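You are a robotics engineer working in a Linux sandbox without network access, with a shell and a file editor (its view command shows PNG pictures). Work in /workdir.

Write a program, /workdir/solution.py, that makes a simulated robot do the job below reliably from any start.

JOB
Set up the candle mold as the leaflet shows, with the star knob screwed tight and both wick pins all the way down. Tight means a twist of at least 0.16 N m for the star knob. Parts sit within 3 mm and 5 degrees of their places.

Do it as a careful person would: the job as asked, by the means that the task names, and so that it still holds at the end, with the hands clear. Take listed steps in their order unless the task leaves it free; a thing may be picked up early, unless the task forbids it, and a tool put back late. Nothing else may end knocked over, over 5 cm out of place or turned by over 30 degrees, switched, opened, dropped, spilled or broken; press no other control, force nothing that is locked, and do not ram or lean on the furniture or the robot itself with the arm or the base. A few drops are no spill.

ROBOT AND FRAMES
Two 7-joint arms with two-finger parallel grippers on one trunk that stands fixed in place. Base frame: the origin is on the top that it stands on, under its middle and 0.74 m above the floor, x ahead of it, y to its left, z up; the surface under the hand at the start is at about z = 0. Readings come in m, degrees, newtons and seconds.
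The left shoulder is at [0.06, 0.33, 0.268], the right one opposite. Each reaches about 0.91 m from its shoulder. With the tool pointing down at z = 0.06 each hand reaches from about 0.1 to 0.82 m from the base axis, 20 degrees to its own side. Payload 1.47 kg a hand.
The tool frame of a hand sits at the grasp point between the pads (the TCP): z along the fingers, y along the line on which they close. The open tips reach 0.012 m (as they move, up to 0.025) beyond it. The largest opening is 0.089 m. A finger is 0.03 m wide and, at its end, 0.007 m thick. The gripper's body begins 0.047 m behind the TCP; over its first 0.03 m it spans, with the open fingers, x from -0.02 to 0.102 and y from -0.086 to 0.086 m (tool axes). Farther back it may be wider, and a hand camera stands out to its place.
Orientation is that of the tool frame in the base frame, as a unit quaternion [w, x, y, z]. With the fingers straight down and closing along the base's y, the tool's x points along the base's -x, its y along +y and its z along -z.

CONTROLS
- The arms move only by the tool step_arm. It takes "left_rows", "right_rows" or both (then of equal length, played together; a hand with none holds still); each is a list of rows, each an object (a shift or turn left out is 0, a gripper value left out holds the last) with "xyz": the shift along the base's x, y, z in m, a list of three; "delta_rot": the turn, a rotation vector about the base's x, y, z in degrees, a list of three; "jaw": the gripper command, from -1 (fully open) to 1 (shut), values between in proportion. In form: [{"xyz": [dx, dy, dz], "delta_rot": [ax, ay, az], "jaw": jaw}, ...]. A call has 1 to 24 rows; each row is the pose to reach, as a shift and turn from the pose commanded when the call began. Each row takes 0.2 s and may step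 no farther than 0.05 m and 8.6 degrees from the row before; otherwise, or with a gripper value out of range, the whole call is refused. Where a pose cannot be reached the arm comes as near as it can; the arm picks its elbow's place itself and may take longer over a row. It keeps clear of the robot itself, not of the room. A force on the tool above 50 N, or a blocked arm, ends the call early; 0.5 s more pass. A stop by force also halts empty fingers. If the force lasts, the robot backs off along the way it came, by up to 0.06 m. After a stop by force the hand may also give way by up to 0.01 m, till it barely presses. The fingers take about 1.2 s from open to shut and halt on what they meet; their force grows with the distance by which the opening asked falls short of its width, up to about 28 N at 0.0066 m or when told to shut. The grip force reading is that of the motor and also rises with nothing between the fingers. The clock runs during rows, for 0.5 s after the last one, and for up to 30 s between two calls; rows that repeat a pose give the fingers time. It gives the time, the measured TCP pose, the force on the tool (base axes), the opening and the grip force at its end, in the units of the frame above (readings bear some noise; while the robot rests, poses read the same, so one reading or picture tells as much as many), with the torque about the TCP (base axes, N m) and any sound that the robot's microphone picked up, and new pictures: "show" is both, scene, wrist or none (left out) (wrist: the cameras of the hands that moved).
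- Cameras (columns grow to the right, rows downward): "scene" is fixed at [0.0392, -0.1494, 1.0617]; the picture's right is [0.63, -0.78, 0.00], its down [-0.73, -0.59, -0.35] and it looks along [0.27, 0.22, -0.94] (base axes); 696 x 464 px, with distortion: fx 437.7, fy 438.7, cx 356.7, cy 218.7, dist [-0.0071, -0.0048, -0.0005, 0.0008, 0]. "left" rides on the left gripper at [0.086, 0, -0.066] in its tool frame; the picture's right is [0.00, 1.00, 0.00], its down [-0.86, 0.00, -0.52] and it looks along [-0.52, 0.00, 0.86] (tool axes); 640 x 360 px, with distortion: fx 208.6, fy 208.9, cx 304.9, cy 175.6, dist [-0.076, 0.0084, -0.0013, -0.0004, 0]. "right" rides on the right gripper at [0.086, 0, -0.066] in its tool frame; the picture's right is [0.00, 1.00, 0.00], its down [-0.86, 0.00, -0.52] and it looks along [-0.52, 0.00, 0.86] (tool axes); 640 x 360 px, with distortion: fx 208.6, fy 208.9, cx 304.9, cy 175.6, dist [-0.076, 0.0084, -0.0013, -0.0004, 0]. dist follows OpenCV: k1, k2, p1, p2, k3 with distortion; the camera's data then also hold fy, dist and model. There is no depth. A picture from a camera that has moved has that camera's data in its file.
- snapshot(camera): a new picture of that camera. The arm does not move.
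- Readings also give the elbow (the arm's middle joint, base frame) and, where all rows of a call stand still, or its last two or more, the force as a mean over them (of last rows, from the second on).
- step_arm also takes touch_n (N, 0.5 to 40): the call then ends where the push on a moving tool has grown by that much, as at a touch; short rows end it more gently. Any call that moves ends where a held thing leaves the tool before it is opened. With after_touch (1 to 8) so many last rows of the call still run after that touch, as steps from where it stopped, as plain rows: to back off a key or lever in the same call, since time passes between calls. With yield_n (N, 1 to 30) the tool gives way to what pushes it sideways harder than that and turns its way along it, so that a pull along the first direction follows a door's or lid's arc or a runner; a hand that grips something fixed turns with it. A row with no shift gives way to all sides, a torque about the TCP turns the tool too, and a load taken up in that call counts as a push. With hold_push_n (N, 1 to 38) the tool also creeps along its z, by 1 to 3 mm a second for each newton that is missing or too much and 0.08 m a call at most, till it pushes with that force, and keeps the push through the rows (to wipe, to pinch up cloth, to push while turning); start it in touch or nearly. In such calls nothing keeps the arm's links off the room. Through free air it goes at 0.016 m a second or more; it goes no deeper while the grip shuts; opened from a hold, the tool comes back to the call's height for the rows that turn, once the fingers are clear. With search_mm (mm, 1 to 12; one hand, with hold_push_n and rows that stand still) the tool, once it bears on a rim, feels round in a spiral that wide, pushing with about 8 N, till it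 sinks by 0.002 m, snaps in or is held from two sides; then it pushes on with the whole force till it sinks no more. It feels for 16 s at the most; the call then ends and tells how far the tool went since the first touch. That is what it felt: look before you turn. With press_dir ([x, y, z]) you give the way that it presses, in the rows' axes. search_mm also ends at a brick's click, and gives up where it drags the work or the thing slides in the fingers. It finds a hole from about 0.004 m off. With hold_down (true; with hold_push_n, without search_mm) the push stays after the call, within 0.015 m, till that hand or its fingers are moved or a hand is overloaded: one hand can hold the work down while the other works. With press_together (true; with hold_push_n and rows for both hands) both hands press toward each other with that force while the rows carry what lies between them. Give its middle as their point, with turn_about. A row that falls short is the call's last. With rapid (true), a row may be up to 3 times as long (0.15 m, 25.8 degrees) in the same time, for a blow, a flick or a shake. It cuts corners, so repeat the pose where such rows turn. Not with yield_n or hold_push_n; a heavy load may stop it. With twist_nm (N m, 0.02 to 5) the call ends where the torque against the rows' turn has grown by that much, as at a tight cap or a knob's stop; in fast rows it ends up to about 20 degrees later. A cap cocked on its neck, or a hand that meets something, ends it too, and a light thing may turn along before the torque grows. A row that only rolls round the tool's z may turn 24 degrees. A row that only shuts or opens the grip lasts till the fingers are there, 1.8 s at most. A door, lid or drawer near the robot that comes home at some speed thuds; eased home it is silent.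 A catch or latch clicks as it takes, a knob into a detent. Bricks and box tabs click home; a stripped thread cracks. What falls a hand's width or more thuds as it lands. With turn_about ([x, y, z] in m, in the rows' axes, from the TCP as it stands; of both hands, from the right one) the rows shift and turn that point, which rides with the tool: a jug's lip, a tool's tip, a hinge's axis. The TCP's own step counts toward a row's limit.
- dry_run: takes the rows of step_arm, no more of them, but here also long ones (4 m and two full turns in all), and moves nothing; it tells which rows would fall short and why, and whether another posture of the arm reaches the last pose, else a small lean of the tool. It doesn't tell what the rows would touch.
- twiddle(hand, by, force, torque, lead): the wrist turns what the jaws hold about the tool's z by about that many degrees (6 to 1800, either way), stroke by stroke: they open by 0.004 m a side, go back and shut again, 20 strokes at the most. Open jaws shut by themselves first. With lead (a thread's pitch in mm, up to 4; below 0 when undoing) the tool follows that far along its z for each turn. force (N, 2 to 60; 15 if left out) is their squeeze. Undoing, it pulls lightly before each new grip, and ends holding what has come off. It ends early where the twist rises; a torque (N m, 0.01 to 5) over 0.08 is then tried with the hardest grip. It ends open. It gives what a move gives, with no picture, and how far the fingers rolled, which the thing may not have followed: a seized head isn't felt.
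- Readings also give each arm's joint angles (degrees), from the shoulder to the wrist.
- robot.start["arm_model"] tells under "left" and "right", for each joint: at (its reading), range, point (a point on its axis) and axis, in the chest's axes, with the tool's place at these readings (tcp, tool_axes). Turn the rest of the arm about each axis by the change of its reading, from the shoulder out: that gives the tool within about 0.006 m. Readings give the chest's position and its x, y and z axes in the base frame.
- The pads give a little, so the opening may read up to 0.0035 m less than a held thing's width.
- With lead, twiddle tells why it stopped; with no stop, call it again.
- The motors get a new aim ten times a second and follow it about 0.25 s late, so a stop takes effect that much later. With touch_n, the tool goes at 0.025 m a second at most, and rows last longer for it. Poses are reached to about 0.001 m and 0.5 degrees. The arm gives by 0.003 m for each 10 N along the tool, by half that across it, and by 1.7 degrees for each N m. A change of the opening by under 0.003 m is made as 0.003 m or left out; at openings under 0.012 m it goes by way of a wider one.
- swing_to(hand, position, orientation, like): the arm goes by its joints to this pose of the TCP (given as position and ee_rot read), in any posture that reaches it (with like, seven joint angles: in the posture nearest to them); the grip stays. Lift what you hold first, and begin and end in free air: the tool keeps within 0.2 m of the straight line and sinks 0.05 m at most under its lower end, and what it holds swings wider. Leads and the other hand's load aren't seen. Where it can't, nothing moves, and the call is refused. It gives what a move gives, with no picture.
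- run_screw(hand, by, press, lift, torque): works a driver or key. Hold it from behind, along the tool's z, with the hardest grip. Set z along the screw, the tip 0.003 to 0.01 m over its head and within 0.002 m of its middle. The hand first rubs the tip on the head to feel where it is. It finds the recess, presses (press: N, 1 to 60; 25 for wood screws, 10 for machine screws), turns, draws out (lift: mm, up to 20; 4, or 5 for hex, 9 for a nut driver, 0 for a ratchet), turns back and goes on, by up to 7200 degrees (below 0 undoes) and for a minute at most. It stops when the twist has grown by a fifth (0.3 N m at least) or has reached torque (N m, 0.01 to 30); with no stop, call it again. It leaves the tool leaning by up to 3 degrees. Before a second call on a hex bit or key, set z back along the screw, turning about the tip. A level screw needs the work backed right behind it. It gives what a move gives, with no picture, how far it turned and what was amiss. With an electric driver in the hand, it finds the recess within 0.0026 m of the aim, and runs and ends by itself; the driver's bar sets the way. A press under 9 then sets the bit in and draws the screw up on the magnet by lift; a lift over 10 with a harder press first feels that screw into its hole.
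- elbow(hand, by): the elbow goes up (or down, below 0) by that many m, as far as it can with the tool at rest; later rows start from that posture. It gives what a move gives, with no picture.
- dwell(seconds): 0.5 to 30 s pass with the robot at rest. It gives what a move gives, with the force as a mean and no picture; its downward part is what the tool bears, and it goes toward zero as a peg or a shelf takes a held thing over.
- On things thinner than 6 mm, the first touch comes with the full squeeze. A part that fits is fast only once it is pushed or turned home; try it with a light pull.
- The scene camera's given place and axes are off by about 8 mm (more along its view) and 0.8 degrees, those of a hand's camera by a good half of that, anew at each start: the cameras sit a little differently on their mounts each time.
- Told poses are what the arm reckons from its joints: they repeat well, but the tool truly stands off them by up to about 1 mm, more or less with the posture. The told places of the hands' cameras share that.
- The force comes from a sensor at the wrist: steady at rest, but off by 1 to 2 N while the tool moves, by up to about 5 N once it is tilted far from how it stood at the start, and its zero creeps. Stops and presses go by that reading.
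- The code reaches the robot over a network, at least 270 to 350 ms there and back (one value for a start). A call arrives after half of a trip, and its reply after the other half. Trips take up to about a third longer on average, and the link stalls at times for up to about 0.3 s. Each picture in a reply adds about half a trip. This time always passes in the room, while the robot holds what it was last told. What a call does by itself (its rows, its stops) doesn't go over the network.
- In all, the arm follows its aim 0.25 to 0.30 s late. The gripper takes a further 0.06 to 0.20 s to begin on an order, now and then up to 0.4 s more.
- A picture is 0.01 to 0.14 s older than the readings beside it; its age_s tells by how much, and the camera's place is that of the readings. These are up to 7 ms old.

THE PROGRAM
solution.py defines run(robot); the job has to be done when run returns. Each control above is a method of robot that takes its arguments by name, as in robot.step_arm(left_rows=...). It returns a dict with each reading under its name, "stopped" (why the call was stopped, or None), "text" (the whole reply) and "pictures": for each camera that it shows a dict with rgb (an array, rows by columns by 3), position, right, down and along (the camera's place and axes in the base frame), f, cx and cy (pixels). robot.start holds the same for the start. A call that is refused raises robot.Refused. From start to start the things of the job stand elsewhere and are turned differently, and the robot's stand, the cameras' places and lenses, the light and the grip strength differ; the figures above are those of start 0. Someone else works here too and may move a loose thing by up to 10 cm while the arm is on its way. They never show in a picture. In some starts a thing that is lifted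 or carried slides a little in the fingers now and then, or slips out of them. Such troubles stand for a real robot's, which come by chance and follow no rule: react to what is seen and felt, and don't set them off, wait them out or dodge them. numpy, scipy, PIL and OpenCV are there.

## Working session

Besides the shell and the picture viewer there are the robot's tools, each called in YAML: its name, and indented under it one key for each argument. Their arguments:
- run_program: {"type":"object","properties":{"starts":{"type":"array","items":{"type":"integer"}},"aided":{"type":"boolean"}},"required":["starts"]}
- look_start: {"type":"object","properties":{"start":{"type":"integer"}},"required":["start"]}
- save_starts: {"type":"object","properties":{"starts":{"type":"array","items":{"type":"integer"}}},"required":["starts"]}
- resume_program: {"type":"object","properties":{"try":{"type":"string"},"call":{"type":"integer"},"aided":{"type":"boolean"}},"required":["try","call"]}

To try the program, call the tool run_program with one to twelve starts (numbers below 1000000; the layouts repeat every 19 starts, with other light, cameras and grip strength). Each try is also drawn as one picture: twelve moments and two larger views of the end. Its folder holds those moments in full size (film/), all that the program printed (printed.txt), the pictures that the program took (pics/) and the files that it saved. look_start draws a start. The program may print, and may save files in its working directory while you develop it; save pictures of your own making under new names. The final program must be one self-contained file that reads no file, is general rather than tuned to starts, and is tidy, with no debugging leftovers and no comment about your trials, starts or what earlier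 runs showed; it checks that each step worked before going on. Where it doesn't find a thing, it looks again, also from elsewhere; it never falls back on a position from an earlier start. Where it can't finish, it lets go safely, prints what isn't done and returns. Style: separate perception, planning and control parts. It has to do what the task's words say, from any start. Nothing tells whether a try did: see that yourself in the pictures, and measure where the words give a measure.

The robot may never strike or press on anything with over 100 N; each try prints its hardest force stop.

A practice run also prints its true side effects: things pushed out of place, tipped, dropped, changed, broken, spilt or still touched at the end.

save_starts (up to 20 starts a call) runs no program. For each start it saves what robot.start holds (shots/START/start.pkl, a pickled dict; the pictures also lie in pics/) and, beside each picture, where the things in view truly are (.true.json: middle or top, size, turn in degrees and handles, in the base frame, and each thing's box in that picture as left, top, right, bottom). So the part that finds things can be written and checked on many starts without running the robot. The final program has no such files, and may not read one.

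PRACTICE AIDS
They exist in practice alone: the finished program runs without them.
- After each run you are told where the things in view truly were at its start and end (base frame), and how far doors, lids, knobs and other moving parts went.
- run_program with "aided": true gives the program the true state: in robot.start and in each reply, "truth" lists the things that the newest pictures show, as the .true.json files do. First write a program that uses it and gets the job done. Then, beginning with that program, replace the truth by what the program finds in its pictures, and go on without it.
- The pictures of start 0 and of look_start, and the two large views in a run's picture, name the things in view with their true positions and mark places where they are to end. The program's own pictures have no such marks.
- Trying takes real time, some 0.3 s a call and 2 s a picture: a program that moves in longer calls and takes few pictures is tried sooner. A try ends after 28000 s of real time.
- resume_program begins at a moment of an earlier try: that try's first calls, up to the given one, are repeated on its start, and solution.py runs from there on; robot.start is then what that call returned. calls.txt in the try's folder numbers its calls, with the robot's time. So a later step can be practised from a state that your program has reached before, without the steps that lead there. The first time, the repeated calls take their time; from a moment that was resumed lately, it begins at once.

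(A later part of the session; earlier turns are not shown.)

```bash
cd /workdir; cat dev/src/25_scene.py
```

```text
@dataclass
class Patch:
    """A level area at some height, maybe with a hole, that shows a paint.

    A strict patch may be out of view, but counts heavily where it shows another paint.
    """
    height: float
    paint: str
    area: Solid
    hole: Solid = None
    strict: bool = False


@dataclass
class Sign:
    """How a thing shows from above: patches round the anchor, a point of the thing, which rests in an attitude.

    The patches are tried in the turns given, on a map with this step.
    """
    patches: list
    anchor: tuple
    attitudes: list
    turns: range = range(1)
    step: float = 0.004


def blot(height, paint, around, size, gap):
    """A round or oblong patch of one paint in a band of another."""
    def area(more):
        return drum(size[0] / 2 + more, -1, 1) if len(size) == 1 else box(size[0] + 2 * more, size[1] + 2 * more, -1, 1)
    return [Patch(height, paint, area(0)), Patch(height, around, area(gap + 0.012), area(gap))]


def leaflet_patches():
    """From whichever side it is seen, the leaflet hides the mat, which shows close round its foot."""
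    foot, band = blot(0.0, "not mat", "mat", (LEAFLET_WIDTH - 0.02, LEAFLET_DEPTH - 0.02), 0.02)
    lean = np.tan(np.radians(LEAFLET_LEAN))
    sheet = [Patch(height, "not mat", box(LEAFLET_WIDTH - 0.02, 0.024, -1, 1, y=height * lean - LEAFLET_DEPTH / 2))
             for height in (0.08, 0.16, 0.24)]
    return [band] + [replace(patch, strict=True) for patch in [foot] + sheet]


def attitudes(turns=(0,), tilts=(0,), rolls=(0,)):
    return [spin("z", turn) @ spin("y", tilt) @ spin("z", roll)
            for turn, tilt, roll in itertools.product(turns, tilts, rolls)]


KIT = {"leaflet": 1, "base": 1, "board": 2, "tube": 2, "seal": 2, "pin": 2, "yoke": 1, "knob": 1}
FLAT_LYING = ("leaflet", "base", "board")
HALF_ROUND, COMPASS = range(0, 180, 6), range(0, 360, 30)
TUBE_MIDDLE, PIN_HEAD = (0, 0, TUBE_LENGTH / 2), (0, 0, (HEAD_BOTTOM + PIN_TOP) / 2)
SIGNS = {
    "leaflet": [Sign(leaflet_patches(), (0, LEAFLET_DEPTH / 2, 0), attitudes((0, 180)), range(0, 360, 5), 0.01)],
    "base": [Sign(blot(PLATE[2], "pale", "mat", PLATE[:2], 0.003), (0, 0, 0), attitudes((0, 180)), HALF_ROUND, 0.005)],
    "base with parts": [Sign(blot(PLATE[2], "not mat", "mat", PLATE[:2], 0.003), (0, 0, 0), attitudes((0, 180)),
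                             HALF_ROUND, 0.005)],
    "board": [Sign(blot(BOARD[2], "not mat", "mat", BOARD[:2], 0.003), (0, 0, 0), attitudes(), HALF_ROUND, 0.005)],
    "tube": [Sign(blot(0.09, "dark", "not dark", (0.038,), 0.003), (0, 0, TUBE_LENGTH), attitudes()),
             Sign(blot(0.04, "not mat", "mat", (TUBE_LENGTH, 0.04), 0.006), TUBE_MIDDLE, attitudes(tilts=(90,)),
                  HALF_ROUND),
             Sign(blot(0.045, "pale", "not pale", (TUBE_LENGTH, 0.024), 0.008), TUBE_MIDDLE, attitudes(tilts=(90,)),
                  HALF_ROUND)],
    "seal": [Sign(blot(0.02, "red", "not red", (0.044,), 0.008), (0, 0, FLANGE_TOP),
                  attitudes(tilts=(0, 180)) + attitudes(COMPASS[::3], (18,))),
             Sign(blot(0.03, "red", "not red", (0.014, 0.044), 0.012), (0, 0, 0.008), attitudes((0, 180), (90,)),
                  HALF_ROUND)],
    "yoke": [Sign(blot(0.02, "yellow", "not yellow", YOKE[:2], 0.006), (0, 0, BOSS_HEIGHT),
                  list(spin("x", (0, 90, 180, 270))), HALF_ROUND),
             Sign([Patch(height, "yellow", drum(0.005, -1, 1)) for height in (0.02, 0.073, 0.13)], (0, 0, 0.012),
                  attitudes(COMPASS, (90,)))],
    "pin": [Sign(blot(0.12, "blue", "not blue", (0.014,), 0.006), (0, 0, 0.11), attitudes()),
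            *(Sign(blot(height, "blue", "not blue", (0.016,), 0.006), PIN_HEAD, attitudes(range(0, 360, 10), (tilt,)))
              for height, tilt in ((0.012, 87), (0.055, 65)))],
    "knob": [Sign(blot(0.02, "slate", "not slate", (0.028,), 0.008), (0, 0, 0.014),
                  attitudes((0, 20, 40), (0, 180)) + attitudes(COMPASS, (50, 90), (30,)))],
}
DRIFT = spread((0.001, 0.001, 0.0001), (0.03, 0.03, 1))
SEAT_PLAY = {"seal": 0.005, "tube": 0.005, "yoke": 0.004, "knob": 0.004, "pin": 0.0025}
HEIGHTS_OVER_SEAT = {"knob": (0.0, 0.004, 0.007), "pin": (0.0, 0.005, 0.011, 0.018, 0.026)}

# Where a part that falls over its seat may be caught, in the seat's frame.
CAUGHT = {"yoke": [frame(), *shift(z=BOSS_HEIGHT) @ spin("z", (-10, 0, 10)),
                   *shift(z=0.016) @ spin("x", (-35, -15, 15, 35))],
          "knob": [shift(z=height) @ spin("z", turn) for height in (0.0, 0.006) for turn in (0, 20, 40)],
          "pin": [shift(0, aside, height) for aside in (0, -0.013, 0.013) for height in (0, 0.008, 0.018)]}
CLEAR_SCORE, FAIR_SCORE, FAINT_SCORE, CAUGHT_SCORE, LETDOWN = 1.5, 1.15, 0.85, 0.25, 0.3
TABLE_MIDDLE, TABLE_SPAN = np.array([0.5, 0.0, 0.0]), np.array([0.5, 0.66])


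def square_grid(span, step):
    """Points in rows and columns, up to span (in x and y) from the origin."""
    xs, ys = (step * np.arange(-count, count + 1) for count in np.broadcast_to(span / step, 2).astype(int))
    return np.stack(np.meshgrid(xs, ys, [0.0], indexing="ij"), -1)[:, :, 0]


def paint_maps(views, points, paints, solids):
    """How well a grid of points matches each paint, the nearer views counting more; and which points show."""
    known, matches = np.zeros(points.shape[:2]), {paint: 0 for paint in paints}
    for view in views:
        seen = view.sees(points.reshape(-1, 3), solids).reshape(known.shape)
        weight = seen / ((points - view.camera[:3, 3]) ** 2).sum(2)
        colours = view.colours(view.pixels(points))
        known += weight
        for paint in matches:
            matches[paint] += weight * paint_match(paint, colours)
    return {paint: np.float32(match / (known + 1e-6)) for paint, match in matches.items()}, np.float32(known > 0)


def sightings(views, sign, solids, middle, span):
    """Places within span of the middle where the views show a sign, best first: (pose, how well it matches)."""
    size = max(np.linalg.norm(np.abs(patch.area.pose[:2, 3]) + patch.area.half[:2]) for patch in sign.patches)
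    places, cells = middle * (1, 1, 0) + square_grid(span, sign.step), square_grid(size, sign.step)
    scores = np.ones((len(sign.turns),) + places.shape[:2], np.float32)
    for height in {patch.height for patch in sign.patches}:
        patches = [patch for patch in sign.patches if patch.height == height]
        matches, known = paint_maps(views, places + height * UP, [patch.paint for patch in patches], solids)
        for (score, turn), patch in itertools.product(zip(scores, sign.turns), patches):
            turned = carry(spin("z", -turn), cells)
            mask = (patch.area.distance(turned) < 0) & (patch.hole.distance(turned) > 0 if patch.hole else True)
            match, seen = (cv2.filter2D(values, -1, np.float32(mask / mask.sum()), borderType=cv2.BORDER_CONSTANT)
                           for values in (matches[patch.paint], known))
            share = (match + 1 - seen) ** 5 if patch.strict else match / np.maximum(seen, 0.7)
            score *= np.clip(share, 0, 1) ** (2 / len(sign.patches))
    best = scores.max(0)
    while best.max() > 0.12:
        row, column = np.unravel_index(best.argmax(), best.shape)
        place = places[row, column]
        yield shift(*place) @ spin("z", sign.turns[scores[:, row, column].argmax()]), float(best[row, column])
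        best[np.linalg.norm(places - place, axis=2) < 0.02 + size / 4] = 0


class Scene:
    """What is known of the table and the things on it."""

    def __init__(self, columns):
        self.things = []
        self.robot = MAST + columns
        self.outline = self.spots = self.bare_spots = None
        self.calibrated = False
        self.held = None
        self.last_fitted = []
        self.letdowns = []

    def of_kind(self, kind):
        return [thing for thing in self.things if thing.kind == kind]

    def missing(self, kind):
        return KIT[kind] - sum(member == kind for thing in self.things for member, _ in thing.members())

    def solids(self, without=None):
        return self.robot + [solid for thing in self.things if thing is not without for solid in thing.solids()]

    def map_table(self, views):
        """Finds the outline of the mat, spots all over it, and those before the robot with bare mat all round."""
        places = TABLE_MIDDLE + square_grid(TABLE_SPAN, 0.005)
        matches, _ = paint_maps(views, places, ["mat"], self.robot)
        mat = cv2.medianBlur(np.uint8(matches["mat"] > 0.5), 5)
        count, labels, stats, _ = cv2.connectedComponentsWithStats(mat)
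        if count < 2:
            raise Trouble("the mat is not in view")
        areas = stats[1:, cv2.CC_STAT_AREA]
        mat = np.isin(labels, 1 + np.flatnonzero(areas > 0.15 * areas.max()))
        self.outline = cv2.convexHull(np.float32(places[mat][:, :2]))
        self.spots = np.array([spot for spot in places[::2, ::2].reshape(-1, 3) if self.on_table(spot)])
        bare = (cv2.erode(np.uint8(mat), np.ones((15, 15))) > 0) & (places[..., 0] > 0.19)
        self.bare_spots = places[::4, ::4][bare[::4, ::4]]

    def on_table(self, point, margin=0.0):
        return cv2.pointPolygonTest(self.outline, point[:2].tolist(), True) > -margin

    def floor_under(self, points, margin=0.0):
        """The height of the mat, a board or the base plate under each point; they count as wider by the margin."""
        floor = np.zeros(len(points))
        for thing in self.of_kind("board") + self.of_kind("base"):
            plate = thing.solids()[0]
            floor[plate.distance(points * (1, 1, 0) + plate.half[2] * UP) < margin] = 2 * plate.half[2]
        return floor

    def odds_of(self, guess):
        """How likely a pose is before looking.

        Most parts stand upright, a pin seldom leans, the yoke is seldom askew or on its end, and no part floats
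        or cuts into a board.
        """
        if guess.kind in FLAT_LYING:
            return 1.0
        points = guess.points()
        sunk, lifted = ((points[:, 2] - self.floor_under(points, margin)).min() for margin in (-0.002, 0.002))
        odds = np.interp(guess.tilt, (1.5, 3, 120, 150), (1.0, 0.9, 0.9, 0.9 if guess.kind == "knob" else 0.8))
        if guess.kind == "pin" and 15 < guess.tilt < 78:
            odds *= 0.85
        if guess.kind == "yoke":
            rise = np.abs(guess.pose[2, :3])
            odds *= (0.8 if rise.max() < np.cos(np.radians(0.25)) else 1.0) * (0.5 if rise[0] > 0.9 else 1.0)
        return odds * (0.6 if sunk < -0.004 or lifted > 0.004 else 1.0)

    def resting(self, kind, pose):
        """Guesses at a thing, with the doubt of a first sighting: the pose at each height at which it could rest."""
        guess = Thing(kind, pose, spread((0.012, 0.012, 0.0003), (0.1, 0.1, 7)))
        heights, askew = set(self.floor_under(pose[:3, 3] + ring(0.012, 8))), []
        if kind in FLAT_LYING:
            heights = {0.0}
        elif kind == "pin" and guess.tilt < 1:
            heights, guess.doubt = {PIN_IN_HOLDER}, spread((0.012, 0.012, 0.0003), 0.3)
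        elif kind == "pin" and guess.tilt > 80:
            head = carry(pose, PIN_HEAD)
            guess.doubt = spread_about(shift(*head), (0.012, 0.012, 0.0003), (2, 2, 7), guess.middle)
            heights = set(pose[2, 3] - head[2] + HEAD_RADIUS + self.floor_under(head + ring(0.012, 8)))
        elif kind == "yoke":
            heights = {height + pose[2, 3] - guess.points()[:, 2].min() for height in heights}
            askew = [Thing(kind, moved(pose, (max(heights) - pose[2, 3]) * UP), spread((0.012, 0.012, 0.002), 7))]
        elif guess.tilt >= 1:
            points, guess.doubt = guess.points(), spread((0.012, 0.012, 0.002), 7)
            heights = {round(pose[2, 3] + (floor - points[:, 2]).max(), 3)
                       for floor in (min(heights), self.floor_under(points))}
        return [Thing(kind, moved(pose, (height - pose[2, 3]) * UP), guess.doubt) for height in heights] + askew

    def best_leaflet(self, guesses, views):
        """Fits each guess to all views at once; its merit tells how much of the hidden mat it accounts for."""
        hidden, explained = 1.0, np.zeros(len(guesses))
        for guess in guesses:
            fit([guess], views, [], (14, 8, 5, 3, 2))
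        for view in views:
            spots = self.spots[view.sees(self.spots, self.robot)]
            if len(spots):
                votes = 1 - 3 * paint_match("mat", view.colours(view.pixels(spots)[None])[0])
                hidden += np.maximum(votes, 0).sum()
                explained += [votes @ (sheet.blocks(view.camera[:3, 3], spots) | foot.blocks(view.camera[:3, 3], spots))
                              for sheet, foot, *_ in (guess.solids() for guess in guesses)]
        return 2 * explained.max() / hidden, guesses[explained.argmax()]

    def best_guess(self, guesses, views, without):
        """Fits each guess to the nearest views that show it; returns the best one's merit and that guess."""
        if guesses[0].kind == "leaflet":
            return self.best_leaflet(guesses, views)
        points, solids = guesses[0].points()[::7] + 0.002 * UP, self.solids(without)
        worth = [view.sees(points, solids).mean() ** 2 / np.linalg.norm(view.camera[:3, 3] - points.mean(0))
                 for view in views]
        views = [views[i] for i in np.argsort(worth)[::-1][:3 if self.calibrated else 1] if worth[i] > 0]
        others, flaws = [thing for thing in self.things if thing is not without], {}
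        for used, reaches, keep in ((views[:1], (8, 4), 5), (views, (4, 3, 2), 1)):
            merits = []
            for guess in guesses:
                doubt = guess.doubt
                (share, shown), = fit([guess], used, others, reaches)
                if guess not in flaws:
                    flaws[guess] = sum(FLAWS[guess.kind](view, guess, solids) for view in used if guess.kind in FLAWS)
                merits.append(self.odds_of(guess) * share * ramp(shown, 0, 20) * (1 - flaws[guess] / 2))
                guess.doubt = guess.doubt if keep == 1 else doubt
            guesses = [guesses[i] for i in np.argsort(merits)[::-1][:keep]]
        return max(merits), guesses[0]

    def has_room(self, guess, old):
        """Whether a guess is apart from the known things of its kind and, as a part, from the robot and the leaflet."""
        gaps = [np.linalg.norm(guess.middle - Thing(kind, pose).middle)
                for thing in self.things if thing is not old for kind, pose in thing.members() if kind == guess.kind]
        bulky = self.robot + [solid for leaflet in self.of_kind("leaflet") for solid in leaflet.solids()]
        depth = 0 if guess.kind in FLAT_LYING else -min(solid.distance(guess.points()).min() for solid in bulky)
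        return min(gaps, default=1) > (0.16 if guess.kind == "board" else 0.03) and depth < 0.008

    def distrust(self, guess):
        """What a guess loses from its score for the times that such a thing was given up at its place."""
        return LETDOWN * sum(thing.kind == guess.kind and np.linalg.norm(thing.middle - guess.middle) < 0.03
                             for thing in self.letdowns)

    def candidates(self, kind, count, overviews, views, old=None, least=-np.inf):
        """The likeliest new things of a kind, best first, with their merits; near an old one, if that is given."""
        middle, span = (old.middle, 0.11 + old.size / 2) if old else (TABLE_MIDDLE, TABLE_SPAN)
        fitted = old.fitted if old else self.last_fitted if kind == "base" else []
        found, (tries, overhang) = [], (8, 0.04) if kind == "leaflet" and not old or fitted else (count + 2, 0.0)
        for sign in SIGNS["base with parts" if fitted else kind]:
            on_table = ((place, match) for place, match in sightings(overviews, sign, self.solids(old), middle, span)
                        if self.on_table(place[:3, 3], overhang))
            first = 0
            for place, match in itertools.islice(on_table, tries):
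                first = max(first, match)
                if match < 0.35 * first:
                    break
                poses = [place @ attitude for attitude in sign.attitudes]
                guesses = [guess for pose in poses
                           for guess in self.resting(kind, moved(pose, -pose[:3, :3] @ sign.anchor * (1, 1, 0)))]
                for guess in guesses:
                    guess.fitted = list(fitted)
                merit, guess = self.best_guess(guesses, views, old)
                if merit > 0.15 and merit + match > FAINT_SCORE:
                    found.append((merit + match - self.distrust(guess), merit, guess))
        for score, merit, guess in sorted(found, key=lambda entry: -entry[0]):
            if score > least and self.has_room(guess, old):
                yield merit, guess

    def discover(self, overviews, views, kinds=tuple(KIT), least=-np.inf):
        """Looks all over the table for the things that are missing, and adds those that it finds."""
        for kind in kinds:
            count = self.missing(kind)
            for _, thing in itertools.islice(self.candidates(kind, count, overviews, views, least=least), count):
                self.things.append(thing)
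                if kind == "pin" and thing.tilt < 10:
                    self.things.append(Thing("holder", shift(*thing.pose[:2, 3])))

    def look_on_mold(self, kind, end, views):
        """Looks for a lost part that has dropped into its seat high up on the mold, or is caught near that.

        It counts as fitted if it is all the way in; the knob has to be screwed on in any case.
        """
        mold = self.of_kind("base")[0]
        self.update(views[:1], mold.middle)
        seat = mold.pose @ seat_of(kind, end)
        guesses = [Thing(kind, seat @ offset, spread((0.002, 0.002, 0.004), 4)) for offset in CAUGHT[kind]]
        merit, guess = self.best_guess(guesses, views, None)
        if merit > CAUGHT_SCORE and kind != "knob" and guess.gap_to(seat) < SEAT_PLAY[kind] + 0.001:
            mold.fitted.append(Thing(kind, seat_of(kind, end)))
        elif merit - self.distrust(guess) / 2 > CAUGHT_SCORE:
            self.things.append(guess)

    def start_anew(self, overviews, views):
        """With the cameras calibrated, measures the leaflet again and finds all other things afresh."""
        _, leaflet = self.best_leaflet(self.resting("leaflet", self.of_kind("leaflet")[0].pose), views)
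        self.things, self.calibrated = [leaflet], True
        self.discover(overviews, views)

    def calibrate(self, mount, views):
        """Corrects a camera's mount from views of the same things; returns whether all views agree on the base."""
        marks = [thing for thing in self.things if thing.kind not in ("leaflet", "holder") and thing.tilt < 1]
        for mark in marks:
            mark.doubt = spread((0.01, 0.01, 0.0003), (0.1, 0.1, 5))
        fit(marks, views, self.things, (14, 9, 6, 4, 3, 2, 2), [mount])
        base = self.of_kind("base")[0]
        checks = [self.follow(base, view, base) for view in views if self.shows(base, view)]
        return all(share > 0.35 and base.gap_to(guess.pose) < 0.009 for share, guess in checks)

    def shows(self, thing, view):
        """Whether enough of a thing is in view to tell if it is there."""
        points = np.vstack([solid.surface() for solid in thing.solids()]) * (1, 1, 0.95) + 0.002 * UP
        return view.sees(points, self.solids(thing)).mean() > 0.5

    def follow(self, thing, view, old):
        """Fits a new guess at the old thing to one view; returns its confirmed share and that guess."""
        guess = Thing(thing.kind, thing.pose, thing.doubt + DRIFT, thing.fitted)
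        if thing.kind in FLAT_LYING:
            guess.pose, guess.doubt = shift(*thing.pose[:2, 3]) @ spin("z", heading(thing.pose)), 9 * DRIFT
        (share, _), = fit([guess], [view], [other for other in self.things if other is not old], (5, 3, 2))
        return share, guess

    def refind(self, thing, views):
        """A thing near its known pose or, if that matches better, what the newest view shows round there."""
        known = Thing(thing.kind, thing.pose, thing.doubt + 9 * DRIFT, thing.fitted)
        merit, known = self.best_guess([known], views, thing)
        options = [(merit / self.odds_of(known) ** 0.7, known)]
        options += itertools.islice(self.candidates(thing.kind, 1, views[-1:], views, thing), 1)
        return max(options, key=lambda option: option[0])[1]

    def update(self, views, focus, target=None):
        """Checks the things near the focus, and most closely the target, in the newest view.

        A target that is gone is taken off the list; a neighbour stays where it was unless it clearly shows
        elsewhere. Returns how far any of them has moved.
        """
        view, farthest = views[-1], 0.0
        for thing in sorted(self.things, key=lambda thing: thing is not target):
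            if thing is not target and (thing is self.held or thing.kind == "holder" or not self.shows(thing, view)
                                        or np.linalg.norm((thing.middle - focus)[:2]) > 0.22):
                continue
            closely = thing is target and thing.kind != "base"
            share, guess = self.follow(self.refind(thing, views) if closely else thing, view, thing)
            if share < 0.35:
                anew = self.follow(self.refind(thing, [view]), view, thing)
                share, guess = anew if anew[0] > share + 0.1 else (share, guess)
            gap = thing.gap_to(guess.pose) / (3 if thing.kind in ("leaflet", "board") else 1)
            if share > (0.25 if thing is target or gap < 0.004 else 0.45):
                farthest = max(farthest, gap)
                thing.pose, thing.doubt = guess.pose, guess.doubt
            elif thing is target:
                self.give_up(thing)
                return np.inf
        return farthest

    def lose(self, thing):
        self.things.remove(thing)
        if thing.kind == "base":
            self.last_fitted = thing.fitted

    def give_up(self, thing):
        """Takes a thing off the list that may not be where, or what, it seemed to be."""
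        self.letdowns.append(thing)
        self.lose(thing)

    def measure_held(self, view, tool, opening):
        """Fits the held part; it is taken to have slid or swivelled between the pads only where that fits better.

        A pose gains nothing by hiding edges that would otherwise show.
        """
        part, others = self.held, [thing for thing in self.things if thing is not self.held]
        pads, place, fits, usual = tool @ shift(z=0.015), invert(tool) @ part.pose, [], None
        narrowing = min(opening / (2 * FLANGE_RADIUS), 1.0) if part.kind == "seal" else 1.0
        squash = invert(place) @ np.diag([1.0, narrowing, 1.0, 1.0]) @ place
        for slide, swivel, reaches, odds in ((0.0002, 0.2, (4, 2), 1.0), (0.003, 0.4, (8, 4, 2), 0.9),
                                             (0.003, 4.0, (8, 4, 2), 0.8), (0.012, 12.0, (18, 10, 5, 3, 2), 0.7)):
            doubt = spread_about(pads, (slide / 12, 0.001, 0), (0.4, swivel, 0.4), part.middle)
            guess = Thing(part.kind, part.pose @ squash, doubt + spread((0.0001, 0.0001, slide), 0))
            (share, shown), = fit([guess], [view], others, reaches)
            usual = usual or max(shown, 1)
            fits.append((odds * share * min(shown / usual, 1), guess.pose @ np.linalg.inv(squash)))
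        merit, pose = max(fits, key=lambda entry: entry[0])
        if merit > 0.2:
            part.pose = pose
        return merit > 0.2

    def measure_on(self, mold, part, view, doubt, heights=(0.0,)):
        """Fits a part on the mold by itself, from some heights over its seat; returns the best share and pose."""
        rest = Thing("base", mold.pose, fitted=[other for other in mold.fitted if other is not part])
        others, fits = [thing for thing in self.things if thing is not mold] + [rest], []
        for height in heights:
            guess = Thing(part.kind, moved(mold.pose @ part.pose, height * UP), doubt)
            (share, shown), = fit([guess], [view], others, (6, 3, 2))
            fits.append((share * ramp(shown, 0, 20), guess.pose))
        return max(fits, key=lambda entry: entry[0])

    def pin_seat(self, mold, end, view):
        """A pin's seat at one end of the mold, under the hole of the yoke as that really lies."""
        seat = mold.pose @ seat_of("pin", end)
        yoke = next(part for part in mold.fitted if part.kind == "yoke")
        share, pose = self.measure_on(mold, yoke, view, spread((0.001, 0.001, 0.0003), 0.6))
        if share > 0.5:
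            holes = carry(pose, [(-CAVITY_X, 0, YOKE[2]), (CAVITY_X, 0, YOKE[2])])
            seat[:2, 3] = holes[np.linalg.norm(holes - seat[:3, 3], axis=1).argmin(), :2]
        return seat

    def seat(self, part, end, view):
        """Counts a part as fitted if the view shows it in its seat; otherwise it is a loose part again.

        The knob is on its thread by then and stays there; it fails the check only if it clearly shows too high.
        """
        mold = self.of_kind("base")[0]
        seat = nearest_twin(part.kind, seat_of(part.kind, end), invert(mold.pose) @ part.pose, part.kind == "knob")
        fitted = Thing(part.kind, seat)
        self.things.remove(part)
        mold.fitted.append(fitted)
        self.update([view], mold.middle, mold)
        if part.kind in HEIGHTS_OVER_SEAT:
            doubt, least = spread((0.0005, 0.0005, 0.003), (0.3, 0.3, 1.8)), 0.6
        else:
            doubt, least = spread((0.003, 0.003, 0.001), 1.8), 0.3
        share, pose = self.measure_on(mold, fitted, view, doubt, HEIGHTS_OVER_SEAT.get(part.kind, (0.0,)))
        shown, seated = share > least, fitted.gap_to(invert(mold.pose) @ pose) < SEAT_PLAY[part.kind]
        if part.kind == "knob" or shown and seated:
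            return seated or not shown
        mold.fitted.remove(fitted)
        if shown:
            self.things.append(Thing(part.kind, pose, 9 * DRIFT))
        return False
```

```bash
cd /workdir; cat dev/src/50_job.py
```

```text
# ======================================================================================================
# The job
# ======================================================================================================

STEPS = [("seal", -1), ("seal", 1), ("tube", -1), ("tube", 1), ("yoke", 0), ("knob", 0), ("pin", -1), ("pin", 1)]
TRIES_A_STEP = 30
PECKS = 0.0012 * np.array([(0, 0), (1, 0), (-1, 0), (0, 1), (0, -1), (2, 0), (-2, 0),
                           (1.2, 1.2), (-1.2, 1.2), (1.2, -1.2), (-1.2, -1.2)])
PIN_SLIDE = 0.025


@dataclass
class Hold:
    """A part in a hand: how it was taken, where it sits in the tool frame, and how often fitting it has failed."""
    side: str
    transfer: Transfer
    place: np.ndarray
    failures: int = 0


class Job:
    def __init__(self, robot):
        self.hands = Hands(robot)
        self.arms = {side: Arm(side, robot.start) for side in SIDES}
        self.scene = Scene([arm.column(0.065) for arm in self.arms.values()])
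        self.planner = Planner(self.arms, self.scene, self.hands.joints)
        self.mounts = {side: Mount(carry(invert(self.hands.pose(side)), robot.start["pictures"][side]["position"]))
                       for side in SIDES}
        self.side = SIDES[0]
        self.hold = None
        self.way_back = []
        self.trying = None
        self.knob_tight = False

    # ---- Getting about and looking

    @property
    def mold(self):
        if not self.scene.of_kind("base"):
            raise Moved("the base is not where it was")
        return self.scene.of_kind("base")[0]

    def swing_to(self, side, goal):
        hands, barred = self.hands, []
        load = Thing(self.scene.held.kind, self.hold.place) if self.hold and self.hold.side == side else None
        while np.abs(hands.joints(side) - goal).max() > 2:
            space = self.planner.space(side, other_joints=hands.joints(OTHER[side]))
            path = len(barred) < 8 and Route(space, hands.joints(side), goal, hands.opening(side), load, barred).find()
            if not path:
                raise Barred(f"no free way was found for the {side} arm")
            try:
                for joints in path:
                    hands.swing(self.arms[side], joints)
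                return
            except Barred:
                barred.append((hands.joints(side), joints))

    def park(self, side):
        if not self.hands.is_at(side, self.arms[side].tool(self.planner.rest[side]), 0.02, 20):
            self.swing_to(side, self.planner.rest[side])

    def travel(self, side, joints):
        self.park(OTHER[side])
        self.side = side
        self.swing_to(side, joints)

    def view(self, side):
        if self.hold:
            self.scene.held.pose = self.hands.pose(self.hold.side) @ self.hold.place
        return View(self.hands.picture(side), self.mounts[side], self.hands.pose(side), self.hands.opening(side))

    def views_from(self, side, postures):
        """Takes a picture from each posture that the arm can get to."""
        for joints in postures:
            if joints is not None:
                try:
                    self.travel(side, joints)
                except Trouble as trouble:
                    print(f"A view is left out: {trouble}.")
                else:
                    yield self.view(side)

    def look_over_table(self):
        """Finds the table, the leaflet, the base and some marks roughly, from high up; returns the views."""
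        scene, views = self.scene, []
        self.planner.unseen = [box(0.8, 1.4, 0, 0.28, x=0.65)]
        for side in SIDES:
            self.hands.lift(side, max(LOOKOUT_HEIGHT - self.hands.height(side), 0))
        for lookouts in (LOOKOUTS, MORE_LOOKOUTS):
            scene.things = []
            for side in SIDES[::-1]:
                views += self.views_from(side, self.planner.high_views(side, lookouts))
            scene.map_table(views)
            scene.discover(views, views, ("leaflet", "base", "board", "seal", "yoke"))
            if not scene.missing("leaflet") and not scene.missing("base"):
                return views
        raise Stuck("the leaflet or the base was not found")

    def survey(self):
        """Learns how each camera sits by looking at the base from three sides, and then finds all things."""
        scene, planner = self.scene, self.planner
        overviews = self.look_over_table()
        planner.unseen = [box(0.9, 1.4, 0, 0.135, x=0.6)]
        views = list(overviews)
        for side in SIDES:
            close = list(self.views_from(side, planner.round_views(side, self.mold.middle)))
            mount = self.mounts[side]
            mount.pose, mount.doubt = frame(), MOUNT_DOUBT
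            far = [view for view in overviews if view.mount is mount]
            if len(close) < 2 or not scene.calibrate(mount, far + close):
                raise Moved("the views of the base do not agree")
            views += close
        scene.start_anew(overviews, views)
        planner.unseen = []

    def search(self, step):
        """Looks for whatever is missing, from where the hand is and then from high up, till the step can go on.

        The fewer the views, the more clearly a thing has to show in them.
        """
        scene, here, high = self.scene, [self.view(self.side)], []
        for lookouts, least in (((), CLEAR_SCORE), (LOOKOUTS, FAIR_SCORE), (MORE_LOOKOUTS, -np.inf)):
            for side in (self.side, OTHER[self.side]):
                high += self.views_from(side, self.planner.high_views(side, lookouts))
            if step[0] in CAUGHT and scene.missing(step[0]) and not scene.missing("base") and not self.hold:
                scene.look_on_mold(*step, here + high)
            scene.discover(high or here, here + high, [kind for kind in KIT if scene.missing(kind)], least)
            if not scene.missing("base") and not scene.missing(step[0]):
                return

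    def look_at(self, target, earlier=()):
        """Measures the target, its neighbours and what the hand holds; ends the try if any has moved."""
        view = self.view(self.side)
        if self.hold:
            self.check_hold(view)
        if self.scene.update([*earlier, view], target.middle, target) > 0.007:
            raise Moved(f"things at the {target.kind} are not as they were")
        return view

    # ---- Taking and letting go

    def slipped(self):
        return self.hold is not None and not self.hands.holds(self.hold.side, self.hold.transfer.grasp.width)

    def check_hold(self, view):
        if self.slipped():
            raise Moved(f"the {self.scene.held.kind} slipped out")
        tool = self.hands.pose(self.hold.side)
        if not self.scene.measure_held(view, tool, self.hands.opening(self.hold.side)):
            print(f"The {self.scene.held.kind} does not show well in the hand.")
        self.hold.place = invert(tool) @ self.scene.held.pose

    def take(self, transfer):
        part, grasp, visit = transfer.part, transfer.grasp, transfer.take
        side, (above, near, at) = visit.side, visit.way_in
        planned = at @ invert(grasp.pose)
        self.hands.grip(side, grasp.wide)
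        self.travel(side, visit.joints)
        first = self.look_at(part)
        self.way_back = [above]
        self.hands.go(side, [near])
        self.look_at(part, [first])
        change = nearest_twin(part.kind, part.pose, planned) @ invert(planned)
        self.way_back = [change @ near, above]
        self.hands.go(side, [change @ near, change @ at], step=0.008, touch_n=5)
        tool = self.hands.pose(side)
        self.hands.grip(side, 0)
        if not self.hands.holds(side, grasp.width):
            self.hands.grip(side, grasp.wide)
            raise Trouble(f"the fingers did not close on the {part.kind} as planned")
        self.hold, self.scene.held = Hold(side, transfer, invert(tool) @ change @ planned), part
        self.way_back = [moved(corner, (change @ at - at)[:3, 3]) for corner in visit.way_out]
        self.back_away()
        self.check_hold(self.view(side))

    def back_away(self):
        """Draws the hand back into free air, also after a part has slipped out on that way."""
        corners, self.way_back = self.way_back, []
        if corners and self.hands.move(self.side, corners) and self.slipped():
            self.hands.move(self.side, corners[-1:])

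    def let_go(self, visit):
        """Opens the fingers and draws them back; returns the part."""
        side, part = self.side, self.scene.held
        part.pose = self.hands.pose(side) @ self.hold.place
        self.hands.grip(side, self.hold.transfer.grasp.wide)
        self.hold = self.scene.held = None
        self.way_back = [visit.way_out[-1]]
        self.hands.move(side, [self.hands.aim(side) @ shift(z=-BACK_OFF)], step=0.02)
        return part

    def plan_put(self, goal):
        hold = self.hold
        grasp = replace(hold.transfer.grasp, pose=invert(hold.place))
        return self.planner.put(hold.side, self.scene.held, grasp, goal, self.hands.joints(hold.side))

    def set_down(self):
        """Puts the held part on bare mat: where that was planned, or else nearby, upright or as it is held."""
        side, part, planned = self.hold.side, self.scene.held, self.hold.transfer.goal
        nearby = [itertools.islice(self.planner.stopovers(part, part.middle, attitude), 10)
                  for attitude in (frame(), part.pose)]
        goals = itertools.chain([] if planned.on_mold else [planned], *nearby)
        visit = next(filter(None, map(self.plan_put, goals)), None)
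        if visit is None:
            raise Trouble(f"no place was found to set the {part.kind} down")
        pose = visit.way_in[-1] @ self.hold.place
        self.travel(side, visit.joints)
        view = self.view(side)
        self.check_hold(view)
        if self.scene.update([view], pose[:3, 3]) > 0.007:
            raise Moved("things near the bare mat are not as they were")
        self.way_back = [visit.way_in[0]]
        self.hands.go(side, [moved(pose, 0.005 * UP) @ invert(self.hold.place)])
        self.hands.sink(side, 0.006 if visit.gap else 0.012, 0.001)
        self.let_go(visit)
        part.pose = nearest_twin(part.kind, moved(part.pose, -part.points()[:, 2].min() * UP), frame())
        if part.tilt < 5 or part.kind == "yoke":
            self.scene.update([self.view(side)], part.middle, part)
        else:  # It comes to rest in its own way, and is looked for afresh.
            self.scene.lose(part)
        self.back_away()

    # ---- Fitting

    def sight(self, step, like):
        """Measures the seat and the held part; returns the tool pose, turned like another, that seats the part."""
        (kind, end), view = step, self.look_at(self.mold)
        seat, tool = self.mold.pose @ seat_of(kind, end), self.hands.pose(self.side)
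        if kind == "pin":
            seat = self.scene.pin_seat(self.mold, end, view)
            self.hold.place = invert(tool) @ swivel_to_tip(view, self.scene.held.pose, tool[:3, 1])
        return nearest_twin(kind, seat, like, any_turn=kind == "knob") @ invert(self.hold.place)

    def insert(self, step, visit):
        """Lowers the held part into its seat; where it lands on a rim, it tries again a little to the side.

        A pin that binds on the last stretch is left to slide the rest of the way.
        """
        side, kind, hands = self.side, step[0], self.hands
        entry, like = ENTRY_DEPTH[kind], visit.way_in[-1] @ self.hold.place
        hover, play = (entry + 0.025, PIN_SLIDE - visit.gap) if kind == "pin" else (entry + 0.01, 0.003)
        tool = self.sight(step, like)
        for peck in PECKS:
            self.way_back = [moved(tool, hover * UP), visit.way_in[0]]
            hands.go(side, self.way_back[:1], step=0.015)
            tool = self.sight(step, like)
            ahead = unit(tool[:3, 0] * (1, 1, 0))
            tool = moved(tool, peck[0] * ahead + peck[1] * np.cross(UP, ahead))
            hands.go(side, [moved(tool, (entry + 0.003) * UP)], step=0.008)
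            if kind == "knob":
                hands.lower(side, tool[2, 3] + entry)
                if hands.start_thread(self.arms[side]):
                    self.knob_tight = hands.screw_down(self.arms[side])
                    return
            elif hands.lower(side, tool[2, 3] + visit.gap) < play:
                return
        raise Trouble(f"the {kind} does not go in")

    def deliver(self, step):
        """Puts the held part into its seat and checks that it sits there; sets it down if it is held unsuitably."""
        kind, end = step
        suits = self.scene.held.kind == kind and self.hold.failures < (3 if kind == "pin" else 1)
        visit = suits and self.plan_put(Goal(self.mold.pose @ seat_of(kind, end), True))
        if not visit:
            self.set_down()
            return
        self.travel(self.hold.side, visit.joints)
        self.insert(step, visit)
        part = self.let_go(visit)
        if not self.scene.seat(part, end, self.view(self.side)):
            self.knob_tight &= kind != "knob"
            raise Trouble(f"the {kind} does not sit in its place")
        self.back_away()

    # ---- The order of things

    def steps_left(self):
        fitted = [part for mold in self.scene.of_kind("base") for part in mold.fitted] or self.scene.last_fitted
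        done = {(part.kind, round(part.pose[0, 3] / CAVITY_X)) for part in fitted}
        return [step for step in STEPS if step not in done]

    def work_on(self, step):
        if not self.scene.calibrated:
            self.survey()
        if any(self.scene.missing(kind) for kind in KIT):
            self.search(step)
        if step not in self.steps_left():
            return
        if not self.hold:
            parts = self.scene.of_kind(step[0])
            if not parts:
                raise Stuck(f"no {step[0]} was found")
            transfer = self.planner.fetch(parts, Goal(self.mold.pose @ seat_of(*step), True))
            self.trying = (step[0], transfer.take.side, transfer.grasp.pitch)
            self.take(transfer)
        self.deliver(step)

    def recover(self, trouble, kind):
        """Backs away, and makes sure that the next try rests on a new look or takes another way."""
        self.back_away()
        if self.slipped():
            self.hands.grip(self.hold.side, self.hold.transfer.grasp.wide)
            self.scene.lose(self.scene.held)
            self.hold = self.scene.held = None
        elif isinstance(trouble, Stuck):
            for part in self.scene.of_kind(kind):
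                self.scene.give_up(part)
        elif not isinstance(trouble, Moved):
            self.planner.setbacks[self.trying] = 2 * self.planner.setbacks[self.trying] + 3
            if self.hold:
                self.hold.failures += 1

    def assemble(self):
        tries = Counter()
        while self.steps_left() and tries[self.steps_left()[0]] < TRIES_A_STEP:
            step, self.trying = self.steps_left()[0], None
            tries[step] += 1
            try:
                self.work_on(step)
            except Trouble as trouble:
                print(f"At the {step[0]}: {trouble}.")
                tries[step] += 4 * isinstance(trouble, Stuck)
                self.recover(trouble, step[0])

    def finish(self):
        """Sets down what is still held, takes the hands away and tells how the job stands."""
        for _ in range(3):
            try:
                if self.hold:
                    self.set_down()
                self.park(self.side)
                break
            except Trouble as trouble:
                print(f"While clearing away: {trouble}.")
                self.recover(trouble, None)
        left = [f"a {kind} is not fitted" for kind, _ in self.steps_left()]
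        left += ["the knob is not tight"] * (not self.knob_tight)
        print("Not done: " + ", ".join(left) + "." if left else "The mold is set up.")


def run(robot):
    job = Job(robot)
    job.assemble()
    job.finish()
```

```bash
cd /workdir; cat dev/src/00_head.py dev/src/10_parts.py
```

```text
"""Sets up the two-cavity candle mold: seals, tubes, yoke, star knob, wick pins.

The file has five parts: geometry and the parts' shapes, perception, planning, control, and the job.
Poses are 4 x 4 matrices in the base frame; lengths are in m and angles in degrees.
"""
import heapq
import itertools
from collections import Counter
from dataclasses import dataclass, field, replace
from functools import cache, partial

import cv2
import numpy as np
from scipy.linalg import block_diag
from scipy.ndimage import median_filter, minimum_filter
from scipy.spatial.distance import cdist
from scipy.spatial.transform import Rotation

SIDES = ("left", "right")
OTHER = {"left": "right", "right": "left"}
OUTWARD = {"left": 1, "right": -1}
UP = np.array([0.0, 0.0, 1.0])


class Trouble(Exception):
    """A step did not work as planned; the job looks again and tries anew."""


class Barred(Trouble):
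    """The arm has no way to a posture, or the robot refused it."""


class Stuck(Trouble):
    """No plan was found for the scene as it is known."""


class Moved(Trouble):
    """A thing is not where the plan had it."""


# ======================================================================================================
# Geometry
# ======================================================================================================

def frame(rotation=None, origin=(0.0, 0.0, 0.0)):
    pose = np.eye(4)
    if rotation is not None:
        pose[:3, :3] = rotation
    pose[:3, 3] = origin
    return pose


def shift(x=0.0, y=0.0, z=0.0):
    return frame(None, (x, y, z))


def spin(axis, degrees):
    """Turn about axis "x", "y" or "z"; an array of angles gives an array of poses."""
    angle = np.radians(np.asarray(degrees, float))
    i, j = {"x": (1, 2), "y": (2, 0), "z": (0, 1)}[axis]
    pose = np.zeros(angle.shape + (4, 4)) + np.eye(4)
    pose[..., i, i] = pose[..., j, j] = np.cos(angle)
    pose[..., j, i] = np.sin(angle)
    pose[..., i, j] = -pose[..., j, i]
    return pose


def invert(pose):
    return frame(pose[:3, :3].T, -pose[:3, :3].T @ pose[:3, 3])


def carry(pose, points):
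    """Points given in a frame (or in each of many frames), in that frame's parent."""
    return np.asarray(points) @ np.swapaxes(pose[..., :3, :3], -1, -2) + (
        pose[:3, 3] if pose.ndim == 2 else pose[..., None, :3, 3])


def unit(vectors):
    return vectors / (np.linalg.norm(vectors, axis=-1, keepdims=True) + 1e-12)


def moved(pose, by):
    return frame(pose[:3, :3], pose[:3, 3] + by)


def nudged(pose, by, pivot):
    """The pose shifted by by[:3] and turned about the pivot by the rotation vector by[3:] (radians)."""
    return frame(Rotation.from_rotvec(by[3:]).as_matrix(), pivot + by[:3]) @ moved(pose, -pivot)


def difference(start, end):
    """The shift and the rotation vector, both in the parent's axes, that lead from start to end."""
    turn = Rotation.from_matrix(end[:3, :3] @ start[:3, :3].T).as_rotvec(degrees=True)
    return end[:3, 3] - start[:3, 3], turn


def between(start, end, step, turn_step):
    """Poses on the straight way from start to end, without start."""
    way, turn = difference(start, end)
    count = int(np.ceil(max(np.linalg.norm(way) / step, np.linalg.norm(turn) / turn_step, 1e-6)))
    return [frame(Rotation.from_rotvec(turn * t, degrees=True).as_matrix() @ start[:3, :3], start[:3, 3] + way * t)
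            for t in np.arange(1, count + 1) / count]


def angle_between(a, b):
    return float(np.degrees(np.arctan2(np.linalg.norm(np.cross(a, b)), np.dot(a, b))))


def bearing(vector):
    return float(np.degrees(np.arctan2(vector[1], vector[0])))


def heading(pose):
    return bearing(pose[:3, 0])


def ramp(values, low, high):
    return np.clip((values - low) / (high - low), 0, 1)


def ring(radius, count, z=0.0):
    angle = np.arange(count) * 2 * np.pi / count
    return np.stack([radius * np.cos(angle), radius * np.sin(angle), np.full(count, z)], 1)


def lattice(xs, ys, zs):
    return np.array(list(itertools.product(xs, ys, zs)), float)


@dataclass
class Solid:
    """A box, or a drum about its own z, for collision checks."""
    pose: np.ndarray
    half: np.ndarray
    round: bool = False

    def at(self, pose):
        return Solid(pose @ self.pose, self.half, self.round)

    def distance(self, points):
        local = (points - self.pose[:3, 3]) @ self.pose[:3, :3]
        if self.round:
            out = np.stack([np.hypot(local[..., 0], local[..., 1]), np.abs(local[..., 2])], -1) - self.half[1:]
        else:
            out = np.abs(local) - self.half
        return np.linalg.norm(np.maximum(out, 0), axis=-1) + np.minimum(out.max(-1), 0)

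    def blocks(self, eye, points):
        """Which points are hidden from the eye by this solid."""
        start = self.pose[:3, :3].T @ (eye - self.pose[:3, 3])[:, None]
        ray = self.pose[:3, :3].T @ (points - eye).T + 1e-12
        through, half = -start / ray, np.abs(self.half[:, None] / ray)
        enter, leave = (through - half).max(0), (through + half).min(0)
        if self.round:
            square = ray[0] ** 2 + ray[1] ** 2
            through = -(start[0] * ray[0] + start[1] * ray[1]) / square
            half = np.sqrt(np.maximum(through ** 2 - (start[0] ** 2 + start[1] ** 2 - self.half[0] ** 2) / square, 0))
            enter, leave = np.maximum(enter, through - half), np.minimum(leave, through + half)
        return np.maximum(enter, 0) < np.minimum(leave, 1 - 0.001 / np.linalg.norm(ray, axis=0))

    def surface(self):
        """Points spread over the solid's outline."""
        xs, ys, zs = (np.linspace(-h, h, int(2 * h / 0.015) + 2) for h in self.half)
        local = np.vstack([ring(self.half[0], 8, z) for z in zs]) if self.round else lattice(xs, ys, zs)
        return carry(self.pose, local)


def box(length, width, bottom, top, x=0.0, y=0.0):
    return Solid(shift(x, y, (bottom + top) / 2), np.array([length, width, top - bottom]) / 2)


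def drum(radius, bottom, top):
    return Solid(shift(z=(bottom + top) / 2), np.array([radius, radius, (top - bottom) / 2]), True)


# ======================================================================================================
# The kit. Each part has its origin under its middle and its z upward as it sits in the finished mold.
# ======================================================================================================

PLATE = (0.170, 0.076, 0.012)
CAVITY_X, RECESS_RADIUS, RECESS_FLOOR = 0.045, 0.026, 0.010
POST_RADIUS, POST_TOP = 0.004, 0.124
FLANGE_RADIUS, FLANGE_TOP, PLUG_RADIUS, SEAL_TOP = 0.025, 0.010, 0.0215, 0.018
TUBE_RADIUS, BORE_RADIUS, TUBE_LENGTH = 0.0244, 0.0219, 0.0848
YOKE, BOSS_HEIGHT = (0.146, 0.020, 0.018), 0.006
HUB_RADIUS, HUB_TOP, STAR_RADIUS, STAR_FLATS, KNOB_TOP = 0.008, 0.011, 0.018, 0.032, 0.023
SHAFT_RADIUS, HEAD_RADIUS, HEAD_BOTTOM, PIN_TOP = 0.002, 0.007, 0.096, 0.118
THREAD_PITCH_MM, SNUG_TWIST, TIGHT_TWIST = 1.25, 0.12, 0.28
BOARD = (0.170, 0.190, 0.009)
HOLDER_RADIUS, HOLDER_TOP, PIN_IN_HOLDER = 0.016, 0.049, 0.011
LEAFLET_WIDTH, LEAFLET_LENGTH, LEAFLET_LEAN, LEAFLET_DEPTH = 0.420, 0.297, 27.0, 0.193

TUBE_SEAT = RECESS_FLOOR + FLANGE_TOP
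YOKE_TOP = TUBE_SEAT + TUBE_LENGTH + YOKE[2] - BOSS_HEIGHT
SEAT_HEIGHT = {"seal": RECESS_FLOOR, "tube": TUBE_SEAT, "yoke": YOKE_TOP - YOKE[2], "knob": YOKE_TOP,
               "pin": YOKE_TOP - HEAD_BOTTOM}
ENTRY_DEPTH = {"seal": PLATE[2] - RECESS_FLOOR, "tube": SEAL_TOP - FLANGE_TOP, "knob": POST_TOP - YOKE_TOP,
               "yoke": POST_TOP - YOKE_TOP + YOKE[2] - BOSS_HEIGHT, "pin": HEAD_BOTTOM}

SOLIDS = {
    "base": [box(PLATE[0], PLATE[1], 0, PLATE[2]), drum(POST_RADIUS, 0, POST_TOP)],
    "seal": [drum(FLANGE_RADIUS, 0, FLANGE_TOP), drum(PLUG_RADIUS, FLANGE_TOP, SEAL_TOP)],
    "tube": [drum(TUBE_RADIUS, 0, TUBE_LENGTH)],
    "yoke": [box(YOKE[0], YOKE[1], 0, YOKE[2])],
    "knob": [drum(HUB_RADIUS, 0, HUB_TOP), drum(STAR_RADIUS, HUB_TOP, KNOB_TOP)],
    "pin": [drum(SHAFT_RADIUS, 0, HEAD_BOTTOM), drum(HEAD_RADIUS, HEAD_BOTTOM, PIN_TOP)],
    "board": [box(BOARD[0], BOARD[1], 0, BOARD[2])],
    "holder": [drum(HOLDER_RADIUS, 0, HOLDER_TOP)],
    "leaflet": [box(LEAFLET_WIDTH, 0.02, 0, LEAFLET_LENGTH + 0.006, y=0.008).at(spin("x", -LEAFLET_LEAN)),
                box(LEAFLET_WIDTH, LEAFLET_DEPTH, 0, 0.01, y=0.097), box(LEAFLET_WIDTH, 0.10, 0, 0.16, y=0.135),
                box(0.26, 0.025, 0, 0.26).at(shift(y=0.172) @ spin("x", 8))],
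}


def lathe(*profile, x=0.0, y=0.0):
    """Points on a round body with these (radius, height) corners."""
    return np.vstack([ring(radius, 36, z) for radius, z in profile]) + (x, y, 0)


def slab(length, width, corner, *heights, x=0.0):
    """Points round a rectangle with rounded corners, at each height."""
    arcs = carry(spin("z", 7.5), ring(corner, 24))
    outline = arcs + np.sign(arcs) * (length / 2 - corner, width / 2 - corner, 0)
    return np.vstack([outline + (x, 0, z) for z in heights])


def boss(x):
    """Points on one of the yoke's bosses: a chamfered disc with flat sides."""
    points = lathe((0.0198, 0), (0.0215, 0.002), (0.0215, BOSS_HEIGHT), x=x)
    half_width = np.where(points[:, 2] > 0, 0.0095, 0.008)
    points[:, 1] = np.clip(points[:, 1], -half_width, half_width)
    return points


def lobe(turn):
    """Points round one lobe of the star knob."""
    angle = np.arange(-18, 19, 4.0)
    radius = 0.0151 + 0.0026 * np.cos(np.radians(6 * angle))
    outline = np.vstack([radius[:, None] * spin("z", turn + angle)[:, :3, 0], np.zeros(3)])
    return np.vstack([outline + 0.0116 * UP, outline + 0.0224 * UP])


# Convex lumps, with their paints, whose joint outline is what a camera sees of a part.
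LUMPS = {
    "base": [("metal", lathe((POST_RADIUS, PLATE[2]), (POST_RADIUS, POST_TOP - 0.002), (0.0028, POST_TOP)))],
    "seal": [("red", lathe((0.024, 0), (FLANGE_RADIUS, 0.001), (FLANGE_RADIUS, FLANGE_TOP))),
             ("red", lathe((PLUG_RADIUS, FLANGE_TOP), (PLUG_RADIUS, 0.014), (0.0198, SEAL_TOP)))],
    "tube": [("metal", lathe((TUBE_RADIUS, 0), (TUBE_RADIUS, TUBE_LENGTH)))],
    "yoke": [("yellow", slab(YOKE[0], YOKE[1], 0.005, BOSS_HEIGHT, YOKE[2]))]
    + [("yellow", boss(x)) for x in (-CAVITY_X, CAVITY_X)],
    "knob": [("slate", lathe((HUB_RADIUS, 0), (HUB_RADIUS, HUB_TOP))),
             ("slate", lathe((0.0136, 0.0116), (0.0136, 0.0224)))] + [("slate", lobe(60 * k)) for k in range(6)],
    "pin": [("metal", lathe((0.001, 0), (SHAFT_RADIUS, 0.002), (SHAFT_RADIUS, HEAD_BOTTOM))),
            ("blue", lathe((0.006, HEAD_BOTTOM), (HEAD_RADIUS, 0.097), (HEAD_RADIUS, 0.116), (0.0053, PIN_TOP)))],
    "board": [("not mat", slab(BOARD[0], BOARD[1], 0.010, 0, BOARD[2]))],
    "holder": [("not mat", lathe((HOLDER_RADIUS, 0), (HOLDER_RADIUS, HOLDER_TOP)))],
    "leaflet": [("pale or not mat", carry(pose, slab(LEAFLET_WIDTH, length, 0.001, 0))) for pose, length in (
        (spin("x", 90 - LEAFLET_LEAN) @ shift(y=LEAFLET_LENGTH / 2), LEAFLET_LENGTH),
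        (shift(y=LEAFLET_DEPTH / 2 + 0.01), LEAFLET_DEPTH - 0.02))],
}

# Rims of flat faces that are brighter than what lies beyond: (points, face up 1 or down -1, outer 1 or hole -1).
RIMS = {
    "base": [(slab(PLATE[0], PLATE[1], 0.010, PLATE[2]), 1, 1)]
    + [(lathe((RECESS_RADIUS, PLATE[2]), x=x), 1, -1) for x in (-CAVITY_X, CAVITY_X)],
    "seal": [(lathe((0.005, SEAL_TOP)), 1, -1)],
    "tube": [(lathe((radius, z)), face, side) for radius, side in ((TUBE_RADIUS, 1), (BORE_RADIUS, -1))
             for z, face in ((0, -1), (TUBE_LENGTH, 1))],
    "yoke": [(lathe((radius, z), x=x), face, -1)
             for x, radius, bottom in ((-CAVITY_X, 0.0023, 0), (0, 0.0043, BOSS_HEIGHT), (CAVITY_X, 0.0023, 0))
             for z, face in ((bottom, -1), (YOKE[2], 1))],
}

# Lines along the yoke's faces that no step or hole crosses: (points, the face's normal).
PLAIN_ON_YOKE = [(lattice(np.arange(-0.069, 0.0695, 0.001), (y,), (z,)), normal) for side in (-1, 1)
                 for y, z, normal in ((0.0065 * side, YOKE[2], UP), (YOKE[1] / 2 * side, 0.012, (0, side, 0)))]


def seat_of(kind, end):
    """A part's pose on the base, at its end -1 or 1, or (0) on the post."""
    return shift(end * CAVITY_X, 0, SEAT_HEIGHT[kind])


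def spread(shifts, turns):
    """The covariance of a pose from its deviations along (m) and about (degrees) three axes."""
    return np.diag(np.r_[np.broadcast_to(shifts, 3), np.radians(np.broadcast_to(turns, 3))] ** 2)


def spread_about(joint, shifts, turns, middle):
    """The same for deviations along and about a joint's axes, for a body whose middle lies elsewhere."""
    axes = joint[:3, :3]
    lever = np.block([[axes, np.cross(axes.T, middle - joint[:3, 3]).T], [np.zeros((3, 3)), axes]])
    return lever @ spread(shifts, turns) @ lever.T


def twins_of(kind, step=12, any_turn=False):
    """Motions that leave a part looking the same; round parts, or on request all, turn in these steps."""
    periods = {} if any_turn else {"base": 180, "board": 90, "leaflet": 360, "yoke": 180, "knob": 60}
    turns = spin("z", np.arange(0, 360, periods.get(kind, step)))
    if kind == "tube":
        return np.concatenate([turns, shift(z=TUBE_LENGTH) @ spin("x", 180) @ turns])
    return turns


def nearest_twin(kind, pose, like, any_turn=False):
    """Of the poses in which a part looks the same, the one that is turned most like another."""
    twins = pose @ twins_of(kind, 0.5, any_turn)
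    return twins[(twins[:, :3, :3] * like[:3, :3]).sum((1, 2)).argmax()]


@dataclass(eq=False)
class Thing:
    """A thing with its pose, the doubt about that pose, and the parts fitted to it (posed in its own frame)."""
    kind: str
    pose: np.ndarray
    doubt: np.ndarray = field(default_factory=lambda: spread(0.01, 10))
    fitted: list = field(default_factory=list)

    def members(self):
        return [(self.kind, self.pose)] + [(part.kind, self.pose @ part.pose) for part in self.fitted]

    def solids(self):
        return [solid.at(pose) for kind, pose in self.members() for solid in SOLIDS[kind]]

    def points(self):
        return carry(self.pose, np.vstack([points for _, points in LUMPS[self.kind]]))

    def gap_to(self, pose):
        """How far the thing's points lie from where they would be in that pose, at the most."""
        own = np.vstack([points for _, points in LUMPS[self.kind]])
        return np.linalg.norm(carry(nearest_twin(self.kind, pose, self.pose), own) - self.points(), axis=1).max()

    @property
    def middle(self):
        points = self.points()
        return (points.min(0) + points.max(0)) / 2

    @property
    def size(self):
        return np.ptp(self.points(), axis=0).max()

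    @property
    def tilt(self):
        return angle_between(self.pose[:3, 2], UP)
```

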